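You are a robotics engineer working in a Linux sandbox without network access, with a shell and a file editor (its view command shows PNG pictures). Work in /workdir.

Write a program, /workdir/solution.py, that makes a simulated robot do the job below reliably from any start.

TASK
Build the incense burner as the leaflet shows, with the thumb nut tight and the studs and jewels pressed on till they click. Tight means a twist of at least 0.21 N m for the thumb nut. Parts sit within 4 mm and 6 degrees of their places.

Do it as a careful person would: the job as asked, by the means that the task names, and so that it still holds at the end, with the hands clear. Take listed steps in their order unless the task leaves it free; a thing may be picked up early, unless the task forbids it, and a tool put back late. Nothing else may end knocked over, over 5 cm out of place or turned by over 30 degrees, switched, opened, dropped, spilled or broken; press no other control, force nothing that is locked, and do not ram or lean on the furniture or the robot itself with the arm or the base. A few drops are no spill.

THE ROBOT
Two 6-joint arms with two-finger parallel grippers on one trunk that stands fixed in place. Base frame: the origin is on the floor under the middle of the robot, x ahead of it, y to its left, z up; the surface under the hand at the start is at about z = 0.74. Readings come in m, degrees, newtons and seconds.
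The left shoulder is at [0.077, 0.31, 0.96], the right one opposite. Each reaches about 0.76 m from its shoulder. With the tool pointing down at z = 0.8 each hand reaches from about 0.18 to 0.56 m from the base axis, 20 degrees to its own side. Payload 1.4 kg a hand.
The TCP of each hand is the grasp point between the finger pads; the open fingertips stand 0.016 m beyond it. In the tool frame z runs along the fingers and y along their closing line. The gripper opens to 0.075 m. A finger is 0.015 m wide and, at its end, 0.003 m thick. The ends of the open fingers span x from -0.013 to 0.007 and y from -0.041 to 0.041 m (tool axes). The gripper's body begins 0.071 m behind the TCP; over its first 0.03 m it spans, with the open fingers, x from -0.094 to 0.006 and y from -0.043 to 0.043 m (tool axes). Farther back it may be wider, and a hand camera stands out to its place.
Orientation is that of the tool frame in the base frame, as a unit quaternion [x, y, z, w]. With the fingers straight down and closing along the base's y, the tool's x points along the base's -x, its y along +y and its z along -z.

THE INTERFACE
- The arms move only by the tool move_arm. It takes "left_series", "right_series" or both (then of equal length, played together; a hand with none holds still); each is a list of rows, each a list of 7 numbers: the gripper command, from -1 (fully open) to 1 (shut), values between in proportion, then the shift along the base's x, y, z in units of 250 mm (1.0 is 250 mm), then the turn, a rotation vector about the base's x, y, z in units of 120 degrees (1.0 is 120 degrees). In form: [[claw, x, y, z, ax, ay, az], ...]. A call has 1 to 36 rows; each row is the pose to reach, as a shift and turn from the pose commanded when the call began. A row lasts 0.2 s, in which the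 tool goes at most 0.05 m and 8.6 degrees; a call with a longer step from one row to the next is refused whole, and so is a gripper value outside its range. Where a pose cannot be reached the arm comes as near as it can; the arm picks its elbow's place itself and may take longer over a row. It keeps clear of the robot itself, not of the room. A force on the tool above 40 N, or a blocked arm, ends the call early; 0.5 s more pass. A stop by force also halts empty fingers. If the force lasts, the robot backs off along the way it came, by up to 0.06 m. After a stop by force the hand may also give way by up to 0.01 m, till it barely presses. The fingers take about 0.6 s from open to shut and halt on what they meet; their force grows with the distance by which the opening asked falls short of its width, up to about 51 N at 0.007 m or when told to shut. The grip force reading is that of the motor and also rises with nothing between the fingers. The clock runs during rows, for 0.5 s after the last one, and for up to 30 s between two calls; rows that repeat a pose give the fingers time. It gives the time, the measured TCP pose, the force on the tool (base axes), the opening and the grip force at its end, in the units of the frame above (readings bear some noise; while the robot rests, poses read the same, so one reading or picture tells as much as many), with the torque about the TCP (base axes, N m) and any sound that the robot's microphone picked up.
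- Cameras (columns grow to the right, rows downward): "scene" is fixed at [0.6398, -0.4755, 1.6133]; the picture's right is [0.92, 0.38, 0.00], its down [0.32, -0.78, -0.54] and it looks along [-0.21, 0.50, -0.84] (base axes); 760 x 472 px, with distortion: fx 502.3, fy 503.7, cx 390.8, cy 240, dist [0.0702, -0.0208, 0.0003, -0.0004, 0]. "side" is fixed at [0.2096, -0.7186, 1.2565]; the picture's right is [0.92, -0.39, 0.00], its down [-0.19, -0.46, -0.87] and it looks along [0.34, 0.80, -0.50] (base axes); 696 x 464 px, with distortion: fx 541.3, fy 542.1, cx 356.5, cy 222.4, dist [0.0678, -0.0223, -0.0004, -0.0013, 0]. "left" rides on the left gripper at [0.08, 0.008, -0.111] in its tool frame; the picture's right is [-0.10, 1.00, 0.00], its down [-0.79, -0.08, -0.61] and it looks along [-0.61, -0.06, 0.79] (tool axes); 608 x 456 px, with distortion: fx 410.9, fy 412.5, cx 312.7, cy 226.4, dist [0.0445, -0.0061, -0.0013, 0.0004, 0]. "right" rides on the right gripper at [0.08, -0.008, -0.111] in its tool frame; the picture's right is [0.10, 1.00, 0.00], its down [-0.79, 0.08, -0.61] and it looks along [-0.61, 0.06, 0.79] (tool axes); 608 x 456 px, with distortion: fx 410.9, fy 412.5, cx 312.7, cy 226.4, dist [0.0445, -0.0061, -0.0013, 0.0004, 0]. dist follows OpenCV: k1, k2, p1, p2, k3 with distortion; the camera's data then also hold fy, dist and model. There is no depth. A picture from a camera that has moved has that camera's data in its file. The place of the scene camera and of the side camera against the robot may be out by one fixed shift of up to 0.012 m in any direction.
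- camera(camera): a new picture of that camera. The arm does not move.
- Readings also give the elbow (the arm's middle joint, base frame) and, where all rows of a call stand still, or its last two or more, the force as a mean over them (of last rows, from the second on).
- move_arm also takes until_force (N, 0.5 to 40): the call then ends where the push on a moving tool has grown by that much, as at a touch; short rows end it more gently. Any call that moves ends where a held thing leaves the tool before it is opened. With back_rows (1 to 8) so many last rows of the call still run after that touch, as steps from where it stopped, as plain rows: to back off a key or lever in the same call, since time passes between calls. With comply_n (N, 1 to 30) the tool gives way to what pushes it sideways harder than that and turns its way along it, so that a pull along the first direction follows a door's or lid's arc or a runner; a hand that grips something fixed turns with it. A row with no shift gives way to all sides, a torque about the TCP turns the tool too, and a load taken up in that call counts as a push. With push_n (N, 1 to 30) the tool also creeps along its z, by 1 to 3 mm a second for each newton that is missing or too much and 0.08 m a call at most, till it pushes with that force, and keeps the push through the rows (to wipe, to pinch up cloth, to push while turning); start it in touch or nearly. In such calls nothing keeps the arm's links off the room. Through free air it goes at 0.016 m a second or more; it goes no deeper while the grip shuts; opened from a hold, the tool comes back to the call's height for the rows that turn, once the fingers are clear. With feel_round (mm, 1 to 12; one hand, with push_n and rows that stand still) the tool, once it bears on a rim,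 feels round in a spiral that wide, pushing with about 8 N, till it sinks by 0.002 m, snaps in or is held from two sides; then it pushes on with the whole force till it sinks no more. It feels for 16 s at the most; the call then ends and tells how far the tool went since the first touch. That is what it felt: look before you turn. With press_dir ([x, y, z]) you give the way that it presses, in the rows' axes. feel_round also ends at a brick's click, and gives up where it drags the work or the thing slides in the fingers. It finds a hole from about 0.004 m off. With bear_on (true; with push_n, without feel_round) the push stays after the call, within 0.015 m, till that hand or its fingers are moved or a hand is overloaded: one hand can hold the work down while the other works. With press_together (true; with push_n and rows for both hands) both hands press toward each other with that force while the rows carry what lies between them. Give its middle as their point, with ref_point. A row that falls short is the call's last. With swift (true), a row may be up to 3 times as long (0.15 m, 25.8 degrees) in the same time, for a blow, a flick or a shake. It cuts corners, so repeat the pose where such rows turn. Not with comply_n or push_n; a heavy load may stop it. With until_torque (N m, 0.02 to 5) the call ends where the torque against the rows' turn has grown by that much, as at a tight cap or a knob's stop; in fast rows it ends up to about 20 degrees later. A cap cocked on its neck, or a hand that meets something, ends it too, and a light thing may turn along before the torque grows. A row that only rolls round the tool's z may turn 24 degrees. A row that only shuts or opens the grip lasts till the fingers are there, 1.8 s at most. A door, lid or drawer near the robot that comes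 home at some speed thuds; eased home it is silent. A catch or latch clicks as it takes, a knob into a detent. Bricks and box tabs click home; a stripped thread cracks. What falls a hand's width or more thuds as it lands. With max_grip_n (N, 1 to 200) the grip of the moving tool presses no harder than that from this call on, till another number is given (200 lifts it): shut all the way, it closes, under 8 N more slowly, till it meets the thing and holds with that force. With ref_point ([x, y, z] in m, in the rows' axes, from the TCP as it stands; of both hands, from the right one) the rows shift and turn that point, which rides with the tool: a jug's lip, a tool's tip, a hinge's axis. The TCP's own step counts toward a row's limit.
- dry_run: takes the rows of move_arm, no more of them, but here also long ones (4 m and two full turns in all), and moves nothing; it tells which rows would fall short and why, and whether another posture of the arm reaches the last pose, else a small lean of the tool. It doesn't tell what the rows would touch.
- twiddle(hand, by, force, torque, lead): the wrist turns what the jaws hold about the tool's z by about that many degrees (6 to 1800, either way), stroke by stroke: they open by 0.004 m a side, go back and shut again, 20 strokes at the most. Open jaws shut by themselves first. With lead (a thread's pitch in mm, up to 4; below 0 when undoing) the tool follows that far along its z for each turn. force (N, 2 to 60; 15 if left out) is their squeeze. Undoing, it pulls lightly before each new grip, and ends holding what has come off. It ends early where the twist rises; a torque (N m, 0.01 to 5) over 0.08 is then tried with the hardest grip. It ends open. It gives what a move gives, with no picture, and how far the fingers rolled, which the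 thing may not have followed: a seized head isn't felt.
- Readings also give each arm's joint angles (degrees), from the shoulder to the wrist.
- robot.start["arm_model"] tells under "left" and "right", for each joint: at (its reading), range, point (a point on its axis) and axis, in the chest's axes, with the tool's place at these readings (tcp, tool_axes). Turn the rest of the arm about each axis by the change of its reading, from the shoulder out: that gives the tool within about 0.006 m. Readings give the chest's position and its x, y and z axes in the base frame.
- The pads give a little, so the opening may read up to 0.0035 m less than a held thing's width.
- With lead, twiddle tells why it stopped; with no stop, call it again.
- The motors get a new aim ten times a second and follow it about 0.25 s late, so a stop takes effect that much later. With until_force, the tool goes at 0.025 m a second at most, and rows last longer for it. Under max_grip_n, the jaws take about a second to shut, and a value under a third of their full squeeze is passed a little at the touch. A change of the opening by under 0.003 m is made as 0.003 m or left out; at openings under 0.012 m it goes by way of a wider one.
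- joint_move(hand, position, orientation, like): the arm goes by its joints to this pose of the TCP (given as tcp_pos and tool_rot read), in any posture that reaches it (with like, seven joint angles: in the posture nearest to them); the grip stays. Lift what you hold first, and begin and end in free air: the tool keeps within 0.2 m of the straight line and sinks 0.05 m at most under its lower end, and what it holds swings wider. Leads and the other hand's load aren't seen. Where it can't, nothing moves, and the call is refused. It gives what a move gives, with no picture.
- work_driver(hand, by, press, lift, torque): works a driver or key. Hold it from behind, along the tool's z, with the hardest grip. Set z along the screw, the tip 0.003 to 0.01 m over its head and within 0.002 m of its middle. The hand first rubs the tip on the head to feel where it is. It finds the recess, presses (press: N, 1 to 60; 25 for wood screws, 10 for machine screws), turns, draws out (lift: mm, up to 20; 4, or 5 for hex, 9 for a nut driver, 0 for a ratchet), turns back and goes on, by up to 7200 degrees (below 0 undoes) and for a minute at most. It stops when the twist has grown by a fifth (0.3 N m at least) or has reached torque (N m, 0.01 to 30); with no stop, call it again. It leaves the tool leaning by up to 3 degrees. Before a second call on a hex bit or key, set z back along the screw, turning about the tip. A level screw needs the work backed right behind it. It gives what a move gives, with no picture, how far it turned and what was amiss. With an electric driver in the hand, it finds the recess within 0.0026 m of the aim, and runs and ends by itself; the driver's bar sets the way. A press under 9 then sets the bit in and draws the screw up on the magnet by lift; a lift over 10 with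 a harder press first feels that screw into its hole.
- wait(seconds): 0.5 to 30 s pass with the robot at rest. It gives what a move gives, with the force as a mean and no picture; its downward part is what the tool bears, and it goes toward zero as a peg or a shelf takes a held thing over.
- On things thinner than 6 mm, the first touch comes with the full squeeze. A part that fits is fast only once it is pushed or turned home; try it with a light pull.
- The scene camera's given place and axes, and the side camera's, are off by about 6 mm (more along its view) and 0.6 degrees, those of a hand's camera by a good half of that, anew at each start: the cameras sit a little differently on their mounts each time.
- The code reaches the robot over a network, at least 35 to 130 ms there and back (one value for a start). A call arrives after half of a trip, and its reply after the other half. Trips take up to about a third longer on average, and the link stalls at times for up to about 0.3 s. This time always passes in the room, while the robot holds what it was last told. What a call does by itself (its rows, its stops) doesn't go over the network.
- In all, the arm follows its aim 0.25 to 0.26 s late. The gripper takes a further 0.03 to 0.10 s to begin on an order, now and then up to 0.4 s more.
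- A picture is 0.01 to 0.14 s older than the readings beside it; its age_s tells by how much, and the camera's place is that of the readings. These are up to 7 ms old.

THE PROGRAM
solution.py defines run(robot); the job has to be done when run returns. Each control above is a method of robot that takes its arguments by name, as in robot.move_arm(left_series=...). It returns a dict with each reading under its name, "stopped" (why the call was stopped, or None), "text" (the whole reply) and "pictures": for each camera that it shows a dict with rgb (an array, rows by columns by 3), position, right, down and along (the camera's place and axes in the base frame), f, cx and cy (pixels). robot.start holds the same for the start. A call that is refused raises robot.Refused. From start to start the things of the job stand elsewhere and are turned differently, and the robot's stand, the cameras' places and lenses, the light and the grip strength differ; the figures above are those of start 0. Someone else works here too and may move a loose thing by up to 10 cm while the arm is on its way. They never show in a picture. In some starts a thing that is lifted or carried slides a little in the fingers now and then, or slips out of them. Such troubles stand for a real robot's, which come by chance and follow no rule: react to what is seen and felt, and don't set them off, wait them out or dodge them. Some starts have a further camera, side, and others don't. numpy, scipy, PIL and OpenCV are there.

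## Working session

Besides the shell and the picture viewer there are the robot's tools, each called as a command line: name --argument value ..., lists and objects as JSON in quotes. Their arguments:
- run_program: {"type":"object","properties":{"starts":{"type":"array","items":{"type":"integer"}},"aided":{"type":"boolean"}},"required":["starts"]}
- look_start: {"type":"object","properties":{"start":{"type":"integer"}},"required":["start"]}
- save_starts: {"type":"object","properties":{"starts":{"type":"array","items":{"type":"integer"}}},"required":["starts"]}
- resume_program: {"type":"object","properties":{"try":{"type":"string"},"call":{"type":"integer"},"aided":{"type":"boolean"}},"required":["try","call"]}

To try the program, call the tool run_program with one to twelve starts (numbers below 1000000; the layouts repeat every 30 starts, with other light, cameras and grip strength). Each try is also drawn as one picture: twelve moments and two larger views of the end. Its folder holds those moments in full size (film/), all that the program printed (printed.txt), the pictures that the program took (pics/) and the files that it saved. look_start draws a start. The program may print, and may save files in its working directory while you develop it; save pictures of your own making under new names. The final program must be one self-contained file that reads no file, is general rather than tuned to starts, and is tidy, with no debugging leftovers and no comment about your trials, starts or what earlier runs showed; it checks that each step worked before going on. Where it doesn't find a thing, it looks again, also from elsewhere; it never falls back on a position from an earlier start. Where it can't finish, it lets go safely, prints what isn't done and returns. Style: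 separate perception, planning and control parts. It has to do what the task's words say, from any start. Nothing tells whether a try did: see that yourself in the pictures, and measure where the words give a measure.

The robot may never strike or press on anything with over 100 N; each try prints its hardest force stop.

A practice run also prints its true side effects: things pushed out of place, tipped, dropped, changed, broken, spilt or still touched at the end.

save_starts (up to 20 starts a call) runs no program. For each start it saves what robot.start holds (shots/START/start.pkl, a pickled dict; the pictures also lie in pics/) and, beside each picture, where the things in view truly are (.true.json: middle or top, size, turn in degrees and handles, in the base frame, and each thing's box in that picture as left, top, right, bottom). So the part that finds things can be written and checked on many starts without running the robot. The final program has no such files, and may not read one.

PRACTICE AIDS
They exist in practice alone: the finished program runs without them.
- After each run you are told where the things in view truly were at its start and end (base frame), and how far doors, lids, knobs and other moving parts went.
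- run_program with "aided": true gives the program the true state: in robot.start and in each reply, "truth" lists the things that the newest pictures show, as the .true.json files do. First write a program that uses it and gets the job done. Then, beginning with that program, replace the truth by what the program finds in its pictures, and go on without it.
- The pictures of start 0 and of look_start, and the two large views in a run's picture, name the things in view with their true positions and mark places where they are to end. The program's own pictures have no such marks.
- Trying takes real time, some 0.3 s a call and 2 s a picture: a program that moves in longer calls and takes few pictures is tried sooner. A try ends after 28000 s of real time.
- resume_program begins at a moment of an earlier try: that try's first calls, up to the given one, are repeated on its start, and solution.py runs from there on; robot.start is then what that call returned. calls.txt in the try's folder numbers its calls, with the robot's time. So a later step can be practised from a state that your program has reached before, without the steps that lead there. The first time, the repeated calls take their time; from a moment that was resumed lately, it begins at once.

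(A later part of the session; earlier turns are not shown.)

```bash
cd /workdir && cat src/j_plans.py src/g_belief.py
```

```text
# =============================================================================
# Planning: grasps, seats, and ways to bring a part to its seat
# =============================================================================

HOVER = 35 * MM
STRAINED = 6.0  # the cost from which a move is better made another way
FINGER_CORNERS = FINGER_OUTLINE[[0, 1, 3]] * [1, 0, 1]


class Grasp:
    """A way to hold a part: the tool's pose in the part's frame, and the side from which the hand comes."""

    def __init__(self, tool, away, width, cost, seats, inside):
        self.tool, self.away, self.width, self.cost, self.seats, self.inside = tool, away, width, cost, seats, inside

    def opened(self, play):
        return min(self.width + (-play if self.inside else play), FULL_GAP)

    def spun(self, spin):
        return Grasp(spin @ self.tool, spin[:3, :3] @ self.away, self.width, self.cost, self.seats, self.inside)


def grasps(width, floor, tilts, place=np.eye(4), spins=(0,), cost=0.0, seats=True, inside=False):
    """Grasps on the z axis of `place`, fingertips at `floor`; `tilts` are the least, the best and the most."""
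    found = []
    for spin, tilt in itertools.product(spins, range(tilts[0], tilts[2] + 1, 5)):
        attitude = tool_attitude(spin, tilt) @ shift(*-PAD)
        tool = place @ shift(z=floor * MM - apply(attitude, FINGER_CORNERS)[:, 2].min()) @ attitude
        found.append(Grasp(tool, place[:3, 2], width * MM, cost + ((tilt - tilts[1]) / 25) ** 2, seats, inside))
    return found


def all_round(width, height):
    """Grasps from every side on the diameter at that height, for a part that has fallen over."""
    attitudes = {tilt: tool_attitude(0, tilt) for tilt in range(-165, 195, 5)}
    return [Grasp(at_mm(0, 0, height) @ attitude @ shift(*-PAD) @ at_mm(0, 0, -back), -attitude[:3, 2], width * MM,
                  abs(tilt - 15) / 40 + back / 3, False, False) for tilt, attitude in attitudes.items() for back in (0, 3)]


BODY_WALL = at_mm(0, 38.5, 89.6) @ turn_x(-6.4)
GRASPS = {
    'foot': grasps(11.8, 123, (0, 15, 45)) + grasps(5.8, 154, (0, 15, 45), cost=3.0),
    'stud': grasps(13.8, 2.7, (15, 25, 35)) + grasps(4.4, 3.8, (-40, 5, 90), turn_y(180), seats=False),
    'jewel': grasps(15.8, 2.5, (0, 10, 30)) + grasps(15.8, 2.5, (-25, 10, 50), cost=0.1, seats=False),
    'band': grasps(37.6, 2, (-35, -5, 50)),
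    'bead': grasps(47.6, 9, (-35, -5, 50)),
    'neck': grasps(55.4, 11, (-35, -5, 50)),
    'capital': grasps(47, 12.5, (-25, 0, 50)),
    'washer': grasps(25.8, 1.2, (-25, 0, 50)),
    'nut': grasps(28.4, 5.5, (0, 0, 0)) + grasps(28.4, 4, (5, 5, 50), seats=False),
    'body': (grasps(7.7, -20, (5, 15, 25), BODY_WALL, (0, 180))
             + grasps(7.7, -20, (30, 15, 55), BODY_WALL, (0, 180), seats=False)),
    'liner': (grasps(41, 17, (10, 20, 45), inside=True)
              + grasps(30.4, -6, (0, 20, 60), at_mm(-38, 0, 35.5), cost=1.0, seats=False)),
    'grate': grasps(12.6, 9, (5, 20, 50)),
    'lid': grasps(17.4, 34, (0, 15, 55), spins=range(0, 90, 15)),
}
RESCUE_GRASPS = {
    'stud': all_round(13.8, 3.7), 'jewel': all_round(15.8, 4), 'band': all_round(37.6, 5), 'bead': all_round(47.6, 16),
    'neck': all_round(26, 4) + all_round(55.4, 19), 'nut': all_round(28.4, 10.5) + all_round(12, 2),
    'capital': all_round(47, 18), 'liner': all_round(53, 12), 'grate': all_round(12.6, 15) + all_round(42, 1),
    'lid': all_round(17.4, 41) + all_round(52, 4),
}


class Seat:
    """Where a part belongs on another thing or, with no base, on the table.

    The part is brought to `rise` above it, meets its peg or hole at `gate` above it,
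    has `play` to either side once it is on, and is pushed on with `force` at the most.
    """

    STEEPEST_PUSH = 16  # from the vertical; a flatter push would slide the foot

    def __init__(self, name, base, local, rise, gate=0.0, play=0.0, force=0.0, spins=None):
        self.name, self.base, self.local = name, base, local
        self.rise, self.gate, self.play, self.force = rise, gate, play, force
        self.spins = spins or spins_of(SHAPES[name])

    @property
    def pose(self):
        return self.local if self.base is None else self.base.pose @ self.local

    @property
    def away(self):
        return UP if self.base is None else self.pose[:3, 2]

    def push(self, force):
        return -force * (turn_z(heading(self.away)) @ turn_y(min(angle_between(self.away, UP), self.STEEPEST_PUSH)))[:3, 2]

    def error(self, thing):
        """How a thing is off the seat, as a twist in the seat's axes."""
        return twist_between(np.eye(4), thing.shape.alike(inverse(self.pose) @ thing.pose, np.eye(4)))


class Option:
    """A planned move with its cost; it is false where no move was found."""

    def __init__(self, cost=math.inf, **details):
        self.cost = cost
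        self.__dict__.update(details)

    def __bool__(self):
        return bool(self.cost < math.inf)

    def then(self, cost, **details):
        return Option(**{**self.__dict__, **details, 'cost': self.cost + cost})


def cheapest(options):
    return min(options, key=lambda option: option.cost, default=Option())


def cheapest_after(options, extra_cost):
    """The cheapest option once a further, dearly computed cost is added."""
    best = Option()
    for option in sorted(options, key=lambda o: o.cost):
        if option.cost >= best.cost:
            break
        best = cheapest([best, option.then(extra_cost(option))])
    return best


def pick_rise(thing):
    return 60 * MM if thing.name == 'foot' else HOVER


def spins_of(shape):
    return [turn_z(angle) for angle in range(0, 360, shape.period or 15)]


def along_pads(tool, direction):
    return unit(direction - tool[:3, 1] * (direction @ tool[:3, 1]))


def gap_cost(gap):
    return math.inf if gap < 1.5 * MM else (max(0.0, 7 - gap / MM) / 3) ** 2 + (max(0.0, 16 - gap / MM) / 16) ** 2


class Planner:
    def __init__(self, world, room):
        self.world, self.room = world, room
        self.random = np.random.default_rng(0)
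        self.unrest = 0.0  # chance costs, so that what has failed is not done the same way again

    def obstacles(self, side, but=(), other_joints=PARKED):
        return Obstacles(self.world, self.room, side, but, other_joints)

    def posture_cost(self, side, *tools):
        hand = self.world.hands[side]
        to_model, cost = inverse(hand.stand), 0.0
        for tool in tools:
            joints = solve_joints(side, to_model @ tool, -10)
            if joints is None:
                return math.inf
            joints = joints - hand.offsets
            margins = np.minimum(joints - JOINT_LOW, JOINT_HIGH - joints)
            if margins.min() < 3:
                return math.inf
            cost = max(cost, ((np.maximum([15, 15, 30, 18, 20, 20] - margins, 0) / 13) ** 2).sum()
                       + (joints[4] / 60) ** 2 + (joints[5] / 110) ** 2)
        return cost

    def line_of_sight(self, side, tool):
        """Balls from the hand's camera to its fingertips."""
        points = np.linspace(self.world.cameras[side].local[:3, 3], PAD, 16)[:-1]
        return carried(tool, np.column_stack([points, np.linspace(1, 5, len(points)) * MM]))

    def crowding_cost(self, obstacles, seat, tool, lift, gap, width):
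        """What it costs that things, or the robot's body, are near the hand on its way along `lift` and as it pushes."""
        hand, joints, push = obstacles.hand, obstacles.hand.joints_for(tool), seat.push(seat.force)
        balls = hand.balls(joints, gap)
        balls[FINGERS:, 3] += 6 * MM
        if seat.base is None:
            balls = np.concatenate([balls, hand.balls(joints, width)[:FINGERS], self.line_of_sight(hand.side, tool)])
        if (balls[:, 2] - balls[:, 3]).min() < TABLE_Z - 0.8 * MM:
            return math.inf
        heights = np.linspace(5 * MM, norm(lift), 2 + int(norm(lift) / 0.025))
        swept = np.concatenate([balls + np.append(unit(lift) * height, 0) for height in heights])
        aims = [hand.joints_for(moved(tool, lift))] + [leaning(hand.side, joints, share * push) for share in (0, 0.5, 1)]
        return gap_cost(obstacles.gaps(swept).min()) + gap_cost(min(body_room(hand.side, aim, gap) for aim in aims) / 2)

    def station(self, obstacles, seat, grasp, play):
        """The best of a shape's like-looking spins for a hand to work at a seat."""
        options, pose, away = [], seat.pose, seat.away
        for spin in seat.spins:
            tool = pose @ spin @ grasp.tool
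            lift = along_pads(tool, away) * seat.rise
            cost = self.posture_cost(obstacles.hand.side, tool, moved(tool, lift)) + (tool[:3, 1] @ away / 0.6) ** 2
            options.append(Option(cost + self.unrest * self.random.random(), spin=spin, tool=tool, lift=lift))
        gaps = grasp.opened(play), grasp.width
        return cheapest_after(options, lambda o: self.crowding_cost(obstacles, seat, o.tool, o.lift, *gaps))

    def picks(self, thing, pose=None):
        """All ways to take a thing from the table, where it is or where it might be put."""
        lying = Seat(thing.name, None, thing.pose if pose is None else pose, pick_rise(thing))
        rescues = RESCUE_GRASPS.get(thing.name, []) if lying.pose[2, 2] < 0.9 else []

        def feasible(choice):
            for side in SIDES:
                obstacles = self.obstacles(side, [thing])
                for grasp in choice:
                    station = self.station(obstacles, lying, grasp, 14 * MM)
                    if station:
                        yield Option(station.cost + grasp.cost, thing=thing, side=side, grasp=grasp.spun(station.spin))
        usual = list(feasible(GRASPS[thing.name]))
        return usual if cheapest(usual).cost < 2 * STRAINED else usual + list(feasible(rescues))

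    def can_take(self, thing, side, grasp):
        hand = self.world.hands[side]
        joints = hand.joints_for(thing.pose @ grasp.tool, -2)
        return joints is not None and self.obstacles(side, [thing]).gaps(hand.balls(joints)).min() > -2 * MM

    def setting(self, thing, side, grasp, seat):
        if seat.base is not None and not grasp.seats:
            return Option()
        return self.station(self.obstacles(side, self.world.riders(thing)), seat, grasp, 8 * MM)

    def carry(self, picks, seat):
        """The best way for one hand to take a thing and set it on a seat."""
        return cheapest_after(picks, lambda p: self.setting(p.thing, p.side, p.grasp, seat).cost).then(0, seat=seat)

    def meeting(self, thing, side, held, seat, samples=2500):
        """Where one hand can pass a thing to the other, so that this one can set it on the seat."""
        taker, pairs = OTHER[side], []
        for grasp in GRASPS[thing.name]:
            if grasp.width == held.width < 20 * MM:  # too small a hold for four fingers
                continue
            cost = grasp.cost + self.setting(thing, taker, grasp, seat).cost
            for spun in map(grasp.spun, spins_of(thing.shape)) if cost < math.inf else ():
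                relative = inverse(held.tool) @ spun.tool
                gap = ball_gaps(carried(relative, hand_balls(spun.width, ARM_GUARD)),
                                hand_balls(held.opened(3 * MM), ARM_GUARD)).min()
                pairs.append(Option(cost + gap_cost(gap + 2 * MM) + 0.5 * relative[1, 1] ** 2, grasp=spun))
        least = cheapest(pairs).cost
        pairs = [pair for pair in pairs if pair.cost < least + 1.2]
        options, to_part = [], inverse(held.tool)
        low = [self.room.near + 0.06, -0.2, 0.80, 10, 20, -115]
        high = [0.52, 0.2, 1.05, 110, 100, 115]
        for x, y, z, inward, tilt, roll in self.random.uniform(low, high, (samples if pairs else 0, 6)):
            giving = shift(x, y, z) @ tool_attitude(-inward * SIDES[side], tilt) @ turn_z(roll)
            cost = self.posture_cost(side, giving, moved(giving, (giving @ to_part)[:3, :3] @ held.away * HOVER))
            for pair in self.random.choice(pairs, 4) if cost < 2.5 else ():
                pose = giving @ to_part
                taking, lift = pose @ pair.grasp.tool, pose[:3, :3] @ pair.grasp.away * HOVER
                options.append(pair.then(cost + self.posture_cost(taker, taking, moved(taking, lift)) + 7 * (z - 0.8),
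                                         giving=giving, taking=taking, lift=lift))
        around = {each: self.obstacles(each, [thing]) for each in SIDES}

        def crowding(option):
            stops = [(side, option.giving), (side, moved(option.giving, -option.lift)),
                     (taker, option.taking), (taker, moved(option.taking, option.lift))]
            gaps = [around[each].clearance(self.world.hands[each].joints_for(tool)) for each, tool in stops]
            return gap_cost(min(gaps) - 12 * MM)
        return cheapest_after(options, crowding)

    def pass_over(self, picks, seat):
        """The best way to take a thing with one hand and set it on a seat with the other."""
        firsts = [cheapest(p for p in picks if p.side == side and p.grasp.away[2] < 0) for side in SIDES]
        best = cheapest_after(firsts, lambda p: self.meeting(p.thing, p.side, p.grasp, seat, 600).cost)
        return best.then(0, seat=seat)

    def free_spots(self, thing, sides, keep_clear=(), wanted=5):
        """Clear places on the table that are handy for these arms."""
        radius = thing.shape.radius
        spots = np.array([cell for cell in self.world.cells[::2, ::2].reshape(-1, 3)
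                          if self.room.holds(cell[0], cell[1], radius + 0.02)])
        taken = np.concatenate([cloud_balls(t.shape, t.pose) for t in [*self.world.things, *keep_clear] if t is not thing])
        gaps = ball_gaps(np.column_stack([spots * [1, 1, 0], np.full(len(spots), radius)]), taken * [1, 1, 0, 0])
        costs = (np.maximum(0.06 - gaps, 0) / 0.03) ** 2 + 1e3 * (gaps < 0.025)
        for side in sides:
            costs += ((np.linalg.norm((spots - arm_base(side))[:, :2], axis=1) - 0.36) / 0.1) ** 2
        costs += 2 * np.linalg.norm(spots - thing.middle, axis=1) + (np.maximum(0.32 - spots[:, 0], 0) / 0.05) ** 2
        chosen = []
        for index in np.argsort(costs)[:np.count_nonzero(costs < 1e3)]:
            if len(chosen) < wanted and all(norm(spots[index] - other) > 0.05 for other in chosen):
                chosen.append(spots[index])
        return [spot * [1, 1, 0] for spot in chosen]

    def table_seats(self, thing, spots):
        yaws = range(0, thing.shape.period or 1, 30)
        return [Seat(thing.name, None, moved(resting(thing.shape, USUAL_TILTS.get(thing.name, (0,))[0], yaw), spot), HOVER)
                for spot in spots for yaw in yaws]

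    def makeshift(self, thing, side, grasp, spots):
        """The best way to let a thing go just over the table, hanging as nearly right way up as it can."""
        options, usual = [], USUAL_TILTS.get(thing.name, (0,))[0]
        for spot, tilt in itertools.product(spots, (-35, -25, -10, 10, 25, 40, 45, 50)):
            attitude = tool_attitude(heading(spot - arm_base(side)), tilt)
            pose, balls = attitude @ inverse(grasp.tool), carried(attitude, hand_balls(grasp.width))
            lowest = min(apply(pose, thing.shape.cloud)[:, 2].min(), (balls[:, 2] - balls[:, 3]).min() - MM)
            seat = Seat(thing.name, None, moved(pose, spot + UP * (TABLE_Z - lowest)), HOVER, spins=[np.eye(4)])
            options.append(Option(abs(angle_between(pose[:3, 2], UP) - usual) / 6, seat=seat))
        return cheapest_after(options, lambda o: self.setting(thing, side, grasp, o.seat).cost)

    def righting(self, thing, picks):
        """The pick with which one move can turn a fallen thing farthest toward its usual lie."""
        spots = {side: self.free_spots(thing, [side], wanted=2) for side in SIDES}
        return cheapest_after(picks, lambda p: self.makeshift(thing, p.side, p.grasp, spots[p.side]).cost)

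    def straight(self, picks, seat):
        return self.carry(picks, seat) or self.pass_over(picks, seat)

    def relay(self, thing, picks, seat):
        """The best way to put a thing down where it can then be taken to its seat."""
        options = []
        for sides in (['left'], ['right'], SIDES):
            for stop in self.table_seats(thing, self.free_spots(thing, sides, wanted=3)):
                options.append(self.straight(picks, stop))
        return cheapest_after(options, lambda o: self.straight(self.picks(thing, o.seat.pose), seat).cost)

    def reaches(self, seat):
        """Whether either hand could work at a seat without strain; one that faces the robot is too poorly seen."""
        return seat.away[0] > -0.4 and any(
            grasp.cost + self.station(self.obstacles(side), seat, grasp, 8 * MM).cost < STRAINED
            for side in SIDES for grasp in GRASPS[seat.name] if grasp.seats)

    def viewpoint(self, point, sides):
        """Where one of these hands has a near view of a point."""
        options = []
        for side, turn, tilt, distance in itertools.product(sides, (-50, -25, 0, 25, 50), (0, 15, 30, 45), (0.11, 0.18)):
            azimuth = heading(point - arm_base(side)) + turn
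            tool = shift(*point) @ tool_attitude(azimuth, tilt) @ shift(0.46 * distance - 0.03, 0, -distance)
            cost = self.posture_cost(side, tool) + 10 * distance + (tilt / 40) ** 2 + self.unrest * self.random.random()
            options.append(Option(cost, side=side, tool=tool))
        return cheapest_after(options, lambda o: gap_cost(
            self.obstacles(o.side).clearance(self.world.hands[o.side].joints_for(o.tool)) - 0.02))

    def site(self, foot, hemmed_in):
        """Where the foot is handy for both arms, with the loose parts that lie in the way there."""
        others = list(filter(self.world.is_loose, self.world.things))
        clouds = [apply(t.pose, t.shape.cloud) for t in others]
        half, nut = foot.shape.high[0], at_mm(0, 0, 180) @ GRASPS['nut'][0].tool
        options = []
        for x, y in self.world.cells[..., :2].reshape(-1, 2):
            reaches = {side: norm((arm_base(side) - [x, y, 0])[:2]) for side in SIDES}
            nearer = min(reaches, key=reaches.get)
            if reaches[nearer] < 0.44 and self.room.holds(x, y, half + 0.015):
                pose = shift(x, y, TABLE_Z)
                gaps = [np.abs(cloud[:, :2] - [x, y]).max(1).min() - half for cloud in clouds]
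                in_the_way = [t for t, gap in zip(others, gaps) if gap < (0.02 if t.name in GRASPS else 0.012)]
                if all(t.name in GRASPS for t in in_the_way) and all(
                        gap > 0.06 for t, gap in zip(others, gaps) if t in hemmed_in):
                    cost = 0.6 * self.posture_cost(nearer, pose @ turn_z(heading(pose[:3, 3] - arm_base(nearer))) @ nut)
                    cost += (max(0.0, reaches[OTHER[nearer]] - 0.42) / 0.07) ** 2 + 0.5 * len(in_the_way)
                    cost += sum(max(0.0, 0.04 - gap) for gap in gaps if gap > 0.02) / 0.08 + 2 * max(0.0, -y)
                    cost += (max(0.0, 0.385 - x) / 0.025) ** 2
                    options.append(Option(cost, pose=pose, in_the_way=in_the_way))
        return cheapest(options)


# =============================================================================
# Perception: where everything is, as one Kalman filter over a tree of frames
# =============================================================================


class Frame:
    """Something with an uncertain pose in its parent's frame; the room has no frame of its own."""

    def __init__(self, parent, local):
        self.parent, self.local = parent, local

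    @property
    def pose(self):
        return self.local if self.parent is None else self.parent.pose @ self.local

    def sensitivity(self):
        return np.eye(6)

    def correct(self, change):
        self.local = twisted(self.local, change)

    def rides_on(self, frame):
        return self is frame or (self.parent is not None and self.parent.rides_on(frame))


class Thing(Frame):
    def __init__(self, shape, pose):
        super().__init__(None, pose)
        self.shape, self.name = shape, shape.name
        self.evidence = self.closest_look = 0.0

    @property
    def middle(self):
        return apply(self.pose, self.shape.centre)


class Hand(Frame):
    """The true tool frame: the joints' readings plus unknown offsets and the sag under gravity."""

    def __init__(self, side):
        super().__init__(Frame(None, shift(*arm_base(side))), np.eye(4))
        self.side, self.gap = side, FULL_GAP
        self.joints, self.offsets = np.zeros(6), np.zeros(6)

    def bend(self, joints):
        return self.offsets + JOINT_SAG * gravity_torques(self.side, joints)

    def read(self, joints):
        self.joints, self.true_joints = joints, joints + self.bend(joints)
        self.local = moved(tool_pose(self.side, self.true_joints), -arm_base(self.side))

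    def sensitivity(self):
        return arm_jacobian(self.side, self.true_joints)

    def correct(self, change):
        self.offsets = self.offsets + np.degrees(change)
        self.read(self.joints)

    @property
    def stand(self):
        """Carries the arm's model to where the arm truly stands."""
        return self.parent.local @ shift(*-arm_base(self.side))

    def pose_at(self, joints):
        return self.stand @ tool_pose(self.side, joints + self.bend(joints))

    def joints_for(self, pose, margin=0.0):
        """The readings at which the tool truly has this pose, or None if it is out of reach."""
        joints = solve_joints(self.side, inverse(self.stand) @ pose, -10)
        if joints is None or joint_margin(joints - self.offsets) < margin:
            return None
        return joints - self.bend(joints - self.offsets)

    def balls(self, joints=None, gap=None):
        joints = self.true_joints + (0 if joints is None else joints - self.joints)
        return carried(self.stand, arm_balls(self.side, joints, self.gap if gap is None else gap))


class Belief:
    def __init__(self):
        self.frames, self.covariance = [], np.zeros((0, 0))

    def _slot(self, frame):
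        first = 6 * self.frames.index(frame)
        return slice(first, first + 6)

    def add(self, frame, covariance):
        self.frames.append(frame)
        self.covariance = np.pad(self.covariance, (0, 6))
        self.loosen(frame, covariance)
        return frame

    def remove(self, frame):
        slot = self._slot(frame)
        self.covariance = np.delete(np.delete(self.covariance, slot, 0), slot, 1)
        self.frames.remove(frame)

    def loosen(self, frame, covariance):
        self.covariance[self._slot(frame), self._slot(frame)] += covariance

    def reset(self, frame, parent, local, covariance):
        self.remove(frame)
        frame.parent, frame.local = parent, local
        self.add(frame, covariance)

    def _jacobian(self, frame, point):
        """How the twist of a frame, taken about a point in the room's axes, depends on the state."""
        jacobian = np.zeros((6, len(self.covariance)))
        while frame is not None:
            axes = np.eye(3) if frame.parent is None else frame.parent.pose[:3, :3]
            jacobian[:, self._slot(frame)] = lever(point - frame.pose[:3, 3]) @ twist_axes(axes) @ frame.sensitivity()
            frame = frame.parent
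        return jacobian

    def _relative(self, frame, base):
        pose, base_pose = frame.pose, np.eye(4) if base is None else base.pose
        jacobian = self._jacobian(frame, pose[:3, 3]) - self._jacobian(base, pose[:3, 3])
        return inverse(base_pose) @ pose, twist_axes(base_pose[:3, :3].T) @ jacobian

    def expect(self, frame, base):
        """The pose of one frame in another, with its covariance."""
        pose, jacobian = self._relative(frame, base)
        return pose, jacobian @ self.covariance @ jacobian.T

    def observe(self, frame, base, pose, information, pull=0.0):
        """Takes in a measurement of one frame's pose in another."""
        applied = np.zeros(len(self.covariance))
        for _ in range(3):
            expected, jacobian = self._relative(frame, base)
            shared = self.covariance @ jacobian.T
            gain = shared @ np.linalg.inv(np.eye(6) + information @ jacobian @ shared)
            change = gain @ (information @ (twist_between(expected, pose) + jacobian @ applied) + pull)
            for each, step in zip(self.frames, (change - applied).reshape(-1, 6)):
                each.correct(step)
            applied = change
        self.covariance -= gain @ information @ shared.T
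        self.covariance = (self.covariance + self.covariance.T) / 2

    def attach(self, frame, parent):
        """Lets a frame ride on another one from now on, where it is."""
        local, jacobian = self._relative(frame, parent)
        slot = self._slot(frame)
        self.covariance[slot] = jacobian @ self.covariance
        self.covariance[:, slot] = self.covariance @ jacobian.T
        frame.parent, frame.local = parent, local
```

```bash
cd /workdir && cat src/h_world.py
```

```text
def behind_balls(eye, points, balls):
    """Which points are hidden from the eye by any of the balls."""
    sight, centres = points - eye, balls[:, :3] - eye
    length = np.linalg.norm(sight, axis=1, keepdims=True)
    along = (sight / length) @ centres.T
    return (((centres ** 2).sum(1) - along ** 2 < balls[:, 3] ** 2) & (along > 0) & (along < length)).any(1)


def sliding(shift_mm, turn_deg):
    """Covariance of a thing that may slide and turn on a level support."""
    return np.diag(spread([shift_mm, shift_mm, 0], [0, 0, turn_deg]) ** 2)


class World:
    """The arms, the cameras, the things and the table, as far as the pictures have shown them."""

    CELL = 0.01
    MODEL_ERROR = np.diag(spread(0.25, 0.15) ** 2)
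    SIZE_ERROR = 0.03
    JOINT_PLAY = np.diag(np.radians([0.05, 0.03, 0.03, 0.08, 0.15, 0.15]) ** 2)
    JOINT_DRIFT = np.eye(6) * math.radians(0.12) ** 2
    LEAST_MERIT = 0.45

    def __init__(self):
        self.belief = Belief()
        self.hands = {side: Hand(side) for side in SIDES}
        for hand in self.hands.values():
            self.belief.add(hand.parent, np.diag(spread([8, 8, 3.5], 0.6) ** 2))
            self.belief.add(hand, np.diag(np.radians([0.3, 0.5, 0.5, 2.9, 1.7, 2.5]) ** 2))
        self.cameras, self.candidates, self.things = {}, [], []
        self.foot, self.fallen, self.clicked = None, set(), set()
        axes = [np.arange(low, high, self.CELL) for low, high in WORK_AREA.T]
        self.cells = np.stack(np.meshgrid(*axes, [TABLE_Z], indexing='ij'), -1)[:, :, 0]
        self.seen_bare = np.zeros(self.cells.shape[:2], int)

    def read_arm(self, side, joints, gap):
        hand = self.hands[side]
        travel = np.abs(joints - hand.joints).max()
        hand.gap = gap
        hand.read(joints)
        self.belief.loosen(hand, min(1.0, travel / 0.3) * self.JOINT_PLAY + min(1.0, travel / 40) * self.JOINT_DRIFT)
        self.belief.loosen(hand.parent, min(1.0, travel / 40) * np.diag(spread(0.6, 0) ** 2))

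    def touched(self, side):
        """Allows for what a touch on the work does to the arm's joints, the foot and the square parts on it."""
        self.belief.loosen(self.hands[side], 6 * self.JOINT_PLAY + self.JOINT_DRIFT)
        for thing in self.landmarks():
            self.belief.loosen(thing, sliding(0.7 if thing is self.foot else 0.25, 0.7))

    def hear(self, sound):
        """Books a click, or the pop with which it comes undone, for the stud or jewel that is nearest to a hand."""
        parts = [thing for thing in self.named('stud') + self.named('jewel')
                 if thing.parent is not None and (thing in self.clicked) == (sound == 'pop')]
        parts.sort(key=lambda thing: min(norm(thing.middle - hand.pose[:3, 3]) for hand in self.hands.values()))
        self.clicked ^= set(parts[:1])

    def add_camera(self, picture, mount=None):
        if mount is None:
            frame, sigmas = Frame(None, picture.nominal), spread(8, 0.6)
        else:
            frame, sigmas = Frame(self.hands[picture.name], mount), spread(0.15, 0.03)
        self.cameras[picture.name] = self.belief.add(frame, np.diag(sigmas ** 2))

    def named(self, name):
        return [thing for thing in self.things if thing.name == name]

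    def is_loose(self, thing):
        return thing.parent is None and thing is not self.foot

    def riders(self, frame):
        return [thing for thing in self.things if thing.rides_on(frame)]

    def landmarks(self):
        """The foot, and those parts on it that show how it stands."""
        return [thing for thing in self.riders(self.foot) if thing.shape.period]

    def missing(self):
        return [name for name, count in COUNTS.items() if len(self.named(name)) < count]

    def _other_arms(self, picture):
        return np.concatenate([hand.balls() for side, hand in self.hands.items() if side != picture.name])

    def _outline_source(self, picture, shape, others):
        """A function from a pose in the camera's frame to those edges of the shape that are in sight."""
        camera, balls = self.cameras[picture.name].pose, self._other_arms(picture) + [0, 0, 0, 1.2 * MM]
        eye = camera[:3, 3]

        def outline_at(pose):
            model = shape.outline(inverse(pose)[:3, 3])
            points = apply(camera @ pose, model[0])
            seen = picture.shows(apply(pose, model[0])) & ~behind_balls(eye, points, balls)
            lifted = points + unit(eye - points) * 1.5 * MM
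            for other in others:
                near = seen & behind_balls(eye, eye + 2 * (points - eye), np.append(other.middle, other.shape.size)[None])
                if near.any():
                    to_other = inverse(other.pose)
                    seen[near] = ~other.shape.hides(apply(to_other, eye), apply(to_other, lifted[near]))
            return [column[seen] for column in model]
        return outline_at

    def fit(self, picture, thing, slack=0.0):
        """Fits a thing's outline near its expected pose; `slack` is a covariance that widens the search."""
        self.belief.loosen(thing, slack)
        expected, covariance = self.belief.expect(thing, self.cameras[picture.name])
        self.belief.loosen(thing, -slack)
        if picture.shows(apply(expected, thing.shape.cloud)).sum() < 4:
            return None
        others = [other for other in self.things if other is not thing]
        return fit_outline(picture, self._outline_source(picture, thing.shape, others), expected,
                           covariance + self.MODEL_ERROR)

    def accept(self, picture, thing, fit):
        """Takes a fit in. How large a held thing looks tells less about its distance than the grasp does."""
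        doubt = np.append(fit.pose[:3, 3], np.zeros(3)) * self.SIZE_ERROR * isinstance(thing.parent, Hand)
        soften = np.linalg.inv(np.eye(6) + fit.information @ (self.MODEL_ERROR / 4 + np.outer(doubt, doubt)))
        pose = thing.shape.alike(fit.pose, inverse(self.cameras[picture.name].pose) @ thing.pose)
        self.belief.observe(thing, self.cameras[picture.name], pose, soften @ fit.information, soften @ fit.pull)

    def _upset(self, thing):
        """How a thing might have been displaced by chance: slid in the fingers, or pushed on its support."""
        if isinstance(thing.parent, Hand):
            slide = np.append(thing.parent.pose[2, :3] * [3 * MM, 0, 3 * MM], np.zeros(3))
            return np.outer(slide, slide) + self.slack(thing, spread([1, 0.3, 1], [2, 8, 2]))
        return lying_spread(thing.shape, thing.pose, 5, 6) if thing.parent is None else None

    def track(self, picture, thing):
        """Updates a thing from a picture; tells whether it was seen about where it should be."""
        fit, upset = self.fit(picture, thing), self._upset(thing)
        merit = fit.merit if fit else 0.0
        if merit < 0.7 and upset is not None:
            wider = self.fit(picture, thing, upset)
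            if wider and wider.merit > max(merit, self.LEAST_MERIT - 0.05) + 0.09 + 3 / wider.count:
                fit, merit = wider, wider.merit
                self.belief.loosen(thing, upset)
        if merit > self.LEAST_MERIT:
            self.accept(picture, thing, fit)
        return merit > self.LEAST_MERIT

    def holds(self, picture, thing):
        """Tracks a held thing; false only where the picture plainly shows that it is not in the fingers."""
        if self.track(picture, thing):
            return True
        fit = self.fit(picture, thing, self._upset(thing))
        return fit is not None and fit.merit > 0.3

    def track_foot(self, picture):
        return any([self.track(picture, thing) for thing in self.landmarks()])

    def rests_at(self, thing, base, plane):
        """Takes in that a thing's origin lies in the xy plane of a pose on another thing."""
        self.belief.observe(thing, base, plane, np.pad(np.outer(plane[:3, 2], plane[:3, 2]), (0, 3)) / (0.2 * MM) ** 2)

    def table_view(self, picture):
        camera = self.cameras[picture.name].pose
        blocked = np.zeros((picture.height, picture.width), np.uint8)
        for *centre, radius in carried(inverse(camera), self._other_arms(picture)):
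            if centre[2] > 0.6 * norm(centre):
                pixel = picture.project(np.array(centre))
                cv2.circle(blocked, (int(pixel[0]), int(pixel[1])), int(picture.focal[0] * radius / centre[2] + 3), 1, -1)
        return TableView(picture, camera, blocked > 0)

    def tilts(self, name):
        return USUAL_TILTS.get(name, (0,)) + (FALLEN_TILTS.get(name, ()) if name in self.fallen else ())

    def _examine(self, picture, view, shape, proposed, through):
        """Fits a proposal's outline, that of a tilted part in its likeliest lies; gives the score and the fit."""
        camera, best = self.cameras[picture.name], (0.0, None)
        lies = view.likely_lies(shape, self.tilts(shape.name), through) if is_tilted(proposed) else [(1, proposed, through)]
        for rating, rest, ray in lies:
            trial = Thing(shape, moved(rest, view.places(shape, rest, ray)))
            self.belief.add(trial, lying_spread(shape, rest, 100, 15 if shape.size < 0.02 else 7))
            pose, covariance = self.belief.expect(trial, camera)
            self.belief.remove(trial)
            information = np.linalg.inv(covariance + self.MODEL_ERROR)
            information[:3, :3] += (np.eye(3) - np.outer(ray, ray)) / (shape.radius / 9 + 1 * MM) ** 2
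            others = [other for other in self.things if norm(other.middle - trial.middle) > 0.8 * other.shape.size + 0.01]
            fit = fit_outline(picture, self._outline_source(picture, shape, others), pose, np.linalg.inv(information), 2)
            best = max(best, (view.score(shape, fit) * rating ** 2, fit), key=lambda entry: entry[0])
        return best

    def lies_otherwise(self, picture, thing):
        """Whether a near picture shows a tilted part turned otherwise than was thought; if so, that is booked."""
        view, shape = self.table_view(picture), thing.shape
        ray = unit(apply(inverse(view.camera) @ thing.pose, shape.bulk.mean(0)))
        score, fit = self._examine(picture, view, shape, thing.pose, ray)
        least = max(self.LEAST_MERIT, 1.25 * view.score(shape, self.fit(picture, thing)))
        turned = score > least and angle_between((view.camera @ fit.pose)[:3, 2], thing.pose[:3, 2]) > 20
        if turned:
            self.lay(thing, view.camera @ fit.pose, 10, 20)
            self.accept(picture, thing, fit)
        return turned

    def _enter(self, picture, shape, score, fit):
        """Books a recognised part, as a known one if one lies there."""
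        camera = self.cameras[picture.name]
        pose, look = camera.pose @ fit.pose, picture.focal[0] * shape.radius / norm(fit.pose[:3, 3])
        for thing in self.candidates:
            if thing.shape is shape and self.is_loose(thing):
                expected, covariance = self.belief.expect(thing, camera)
                away = twist_between(expected, shape.alike(fit.pose, expected))
                if norm(away[:3]) < 3 * math.sqrt(np.trace(covariance[:3, :3])) + shape.radius + 5 * MM:
                    break
        else:
            thing = self.belief.add(Thing(shape, pose), lying_spread(shape, pose, 50, 20))
            self.candidates.append(thing)
            away, covariance = np.zeros(6), 0
        agrees = away @ np.linalg.solve(covariance + np.diag(spread(1.5, 2) ** 2), away) < 25
        if not thing.evidence or (not agrees and look > 0.7 * thing.closest_look):
            self.lay(thing, pose, 50, 20)
            agrees = True
        if agrees:
            self.accept(picture, thing, fit)
        thing.evidence += score ** 3 * min(look, 25)
        thing.closest_look = max(thing.closest_look, look)

    def lay(self, thing, pose, shift_mm, turn_deg):
        """Takes a thing to lie on the table, in the resting pose that is nearest to `pose`."""
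        shape, tilt = thing.shape, angle_between(pose[:3, 2], UP)
        tilt = min(USUAL_TILTS.get(shape.name, (0,)) + FALLEN_TILTS.get(shape.name, ()), key=lambda t: abs(t - tilt))
        rest = resting(shape, tilt, heading(pose[:3, 0] if tilt in (0, 180) else pose[:3, 2]))
        rest = shape.alike(moved(rest, apply(pose, shape.centre) * [1, 1, 0]), pose)
        self.belief.reset(thing, None, rest, lying_spread(shape, rest, shift_mm, turn_deg))

    def seize(self, thing, hand, tool):
        """Takes a thing to be held: the pads centre it and square it up. `tool` is the grasp in its frame."""
        self.belief.attach(thing, hand)
        pad = shift(*PAD)
        squared = np.array([0, 1, 0, 1, 0, 1])
        error = twist_between(pad, thing.local @ tool @ pad) * squared
        pose = pad @ inverse(twisted(pad, error)) @ thing.local
        self.belief.loosen(thing, self.slack(thing, spread([0.4, 5, 0.4], [6, 1.2, 6])))
        to_pad = lever(PAD - thing.local[:3, 3])
        self.belief.observe(thing, hand, pose, to_pad.T @ np.diag(squared / spread(0.2, 1) ** 2) @ to_pad)

    def doubt_hold(self, thing):
        """Allows for a held thing lying nearer to its hand's camera, or farther from it, than was thought."""
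        sight = np.append(unit((thing.local - self.cameras[thing.parent.side].local)[:3, 3]), np.zeros(3))
        give = self.slack(thing, spread([0.6, 0.1, 0.6], [0.5, 1.5, 0.5]))
        self.belief.loosen(thing, np.outer(sight, sight) * (2 * MM) ** 2 + give)

    @staticmethod
    def slack(thing, sigmas):
        """Covariance of a held thing that may shift and turn about the pads."""
        from_pad = lever(thing.local[:3, 3] - PAD)
        return from_pad @ np.diag(sigmas ** 2) @ from_pad.T

    def _choose_things(self):
        """Keeps the best-attested candidates that neither overlap nor exceed the kit's counts."""
        self.things = []
        for thing in sorted(self.candidates, key=lambda t: (self.is_loose(t), -t.evidence)):
            overlaps = self.is_loose(thing) and any(
                other.parent is None and norm((other.middle - thing.middle)[:2])
                < 0.7 * (min(other.shape.high[:2]) + min(thing.shape.high[:2])) for other in self.things)
            if not overlaps and len(self.named(thing.name)) < COUNTS[thing.name]:
                self.things.append(thing)

    def forget(self, thing):
        self.candidates.remove(thing)
        self.belief.remove(thing)
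        self._choose_things()

    def drop_vanished(self, view):
        """Forgets loose things in whose place the picture shows bare table."""
        for thing in list(filter(self.is_loose, self.candidates)):
            _, covariance = self.belief.expect(thing, self.cameras[view.picture.name])
            certain = np.trace(covariance[:3, :3]) < (0.7 * thing.shape.radius) ** 2
            if certain and view.bare((apply(thing.pose, thing.shape.cloud) * 3 + thing.middle) / 4).mean() > 0.9:
                self.forget(thing)

    def detect(self, picture):
        """Finds the parts that lie on the table; a kind that has fallen may lie any way up."""
        known = [thing for thing in self.things if not self.is_loose(thing)
                 or (thing.evidence > 5 and thing.shape.size > 0.03 and self.track(picture, thing))]
        view, camera = self.table_view(picture), self.cameras[picture.name]
        unexplained = view.open.copy()
        for thing in known:
            if apply(inverse(view.camera), thing.middle)[2] > thing.shape.size:
                view.cover(thing.shape, thing.pose)
        proposals = [(shape, rest, ray) for name, shape in SHAPES.items() for tilt in self.tilts(name)
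                     for rest, ray in view.proposals(shape, tilt, COUNTS[name] + 2)
                     if sum(not self.is_loose(t) for t in self.named(name)) < COUNTS[name]]
        while proposals:
            poses = [moved(rest, view.places(shape, rest, ray)) for shape, rest, ray in proposals]
            colours = np.array([view.colour_score(p[0], pose) for p, pose in zip(proposals, poses)])
            first = np.argmax((colours > 0.35) * (colours + 4 * np.array([p[0].radius for p in proposals])))
            if colours[first] <= 0.35:
                break
            shape, _, ray = proposals[first]
            cone = 0.7 * shape.radius / norm(poses[first][:3, 3] - view.camera[:3, 3])
            rivals = [i for i, p in enumerate(proposals) if norm(p[2] - ray) < cone and colours[i] > 0.72 * colours[first]]
            (score, fit), shape = max(((self._examine(picture, view, *proposals[i]), proposals[i][0]) for i in rivals),
                                      key=lambda entry: entry[0][0])
            proposals = [p for i, p in enumerate(proposals) if i not in rivals and colours[i] > 0.2]
            if score > self.LEAST_MERIT:
                view.cover(shape, view.camera @ fit.pose)
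                self._enter(picture, shape, score, fit)
                self._choose_things()
                view.camera = camera.pose
        view.open = unexplained
        self.drop_vanished(view)

    def shows_on(self, picture, seat):
        """Whether a picture shows a part on a seat that was thought empty; if so, that is booked."""
        thing = Thing(SHAPES[seat.name], seat.local)
        thing.parent = seat.base
        self.candidates.append(self.belief.add(thing, np.diag(spread(1, [0.5, 0.5, 2]) ** 2)))
        fit = self.fit(picture, thing)
        if fit and fit.count > 50 and fit.merit > 0.57:
            self.accept(picture, thing, fit)
            self._choose_things()
        else:
            self.forget(thing)
        return thing in self.things

    def find_foot(self, picture):
        """Looks round its last place for the foot, which may bear parts by now; tells whether it was found."""
        foot, view, last = self.foot, self.table_view(picture), self.foot.pose
        found = []
        for rest, ray in view.proposals(foot.shape, 0, 3):
            foot.local = foot.shape.alike(moved(rest, view.places(foot.shape, rest, ray)), last)
            fit = self.fit(picture, foot, sliding(10, 7)) if norm((foot.pose - last)[:3, 3]) < 0.2 else None
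            if fit and fit.merit > 0.55 and fit.count > 100 and view.colour_score(foot.shape, view.camera @ fit.pose) > 0.3:
                found.append((fit, foot.pose))
        foot.local = last
        if found:
            fit, pose = max(found, key=lambda entry: entry[0].merit)
            self.lay(foot, pose, 12, 7)
            self.accept(picture, foot, fit)
        return bool(found)

    def map_table(self, picture):
        self.seen_bare += self.table_view(picture).bare(self.cells)

    def table_top(self):
        """Which cells were seen bare or with a part on them."""
        top = self.seen_bare > 0
        for thing in self.things:
            top |= (np.linalg.norm(self.cells[..., :2] - thing.middle[:2], axis=-1) < thing.shape.radius) & (thing.evidence > 4)
        return top
```

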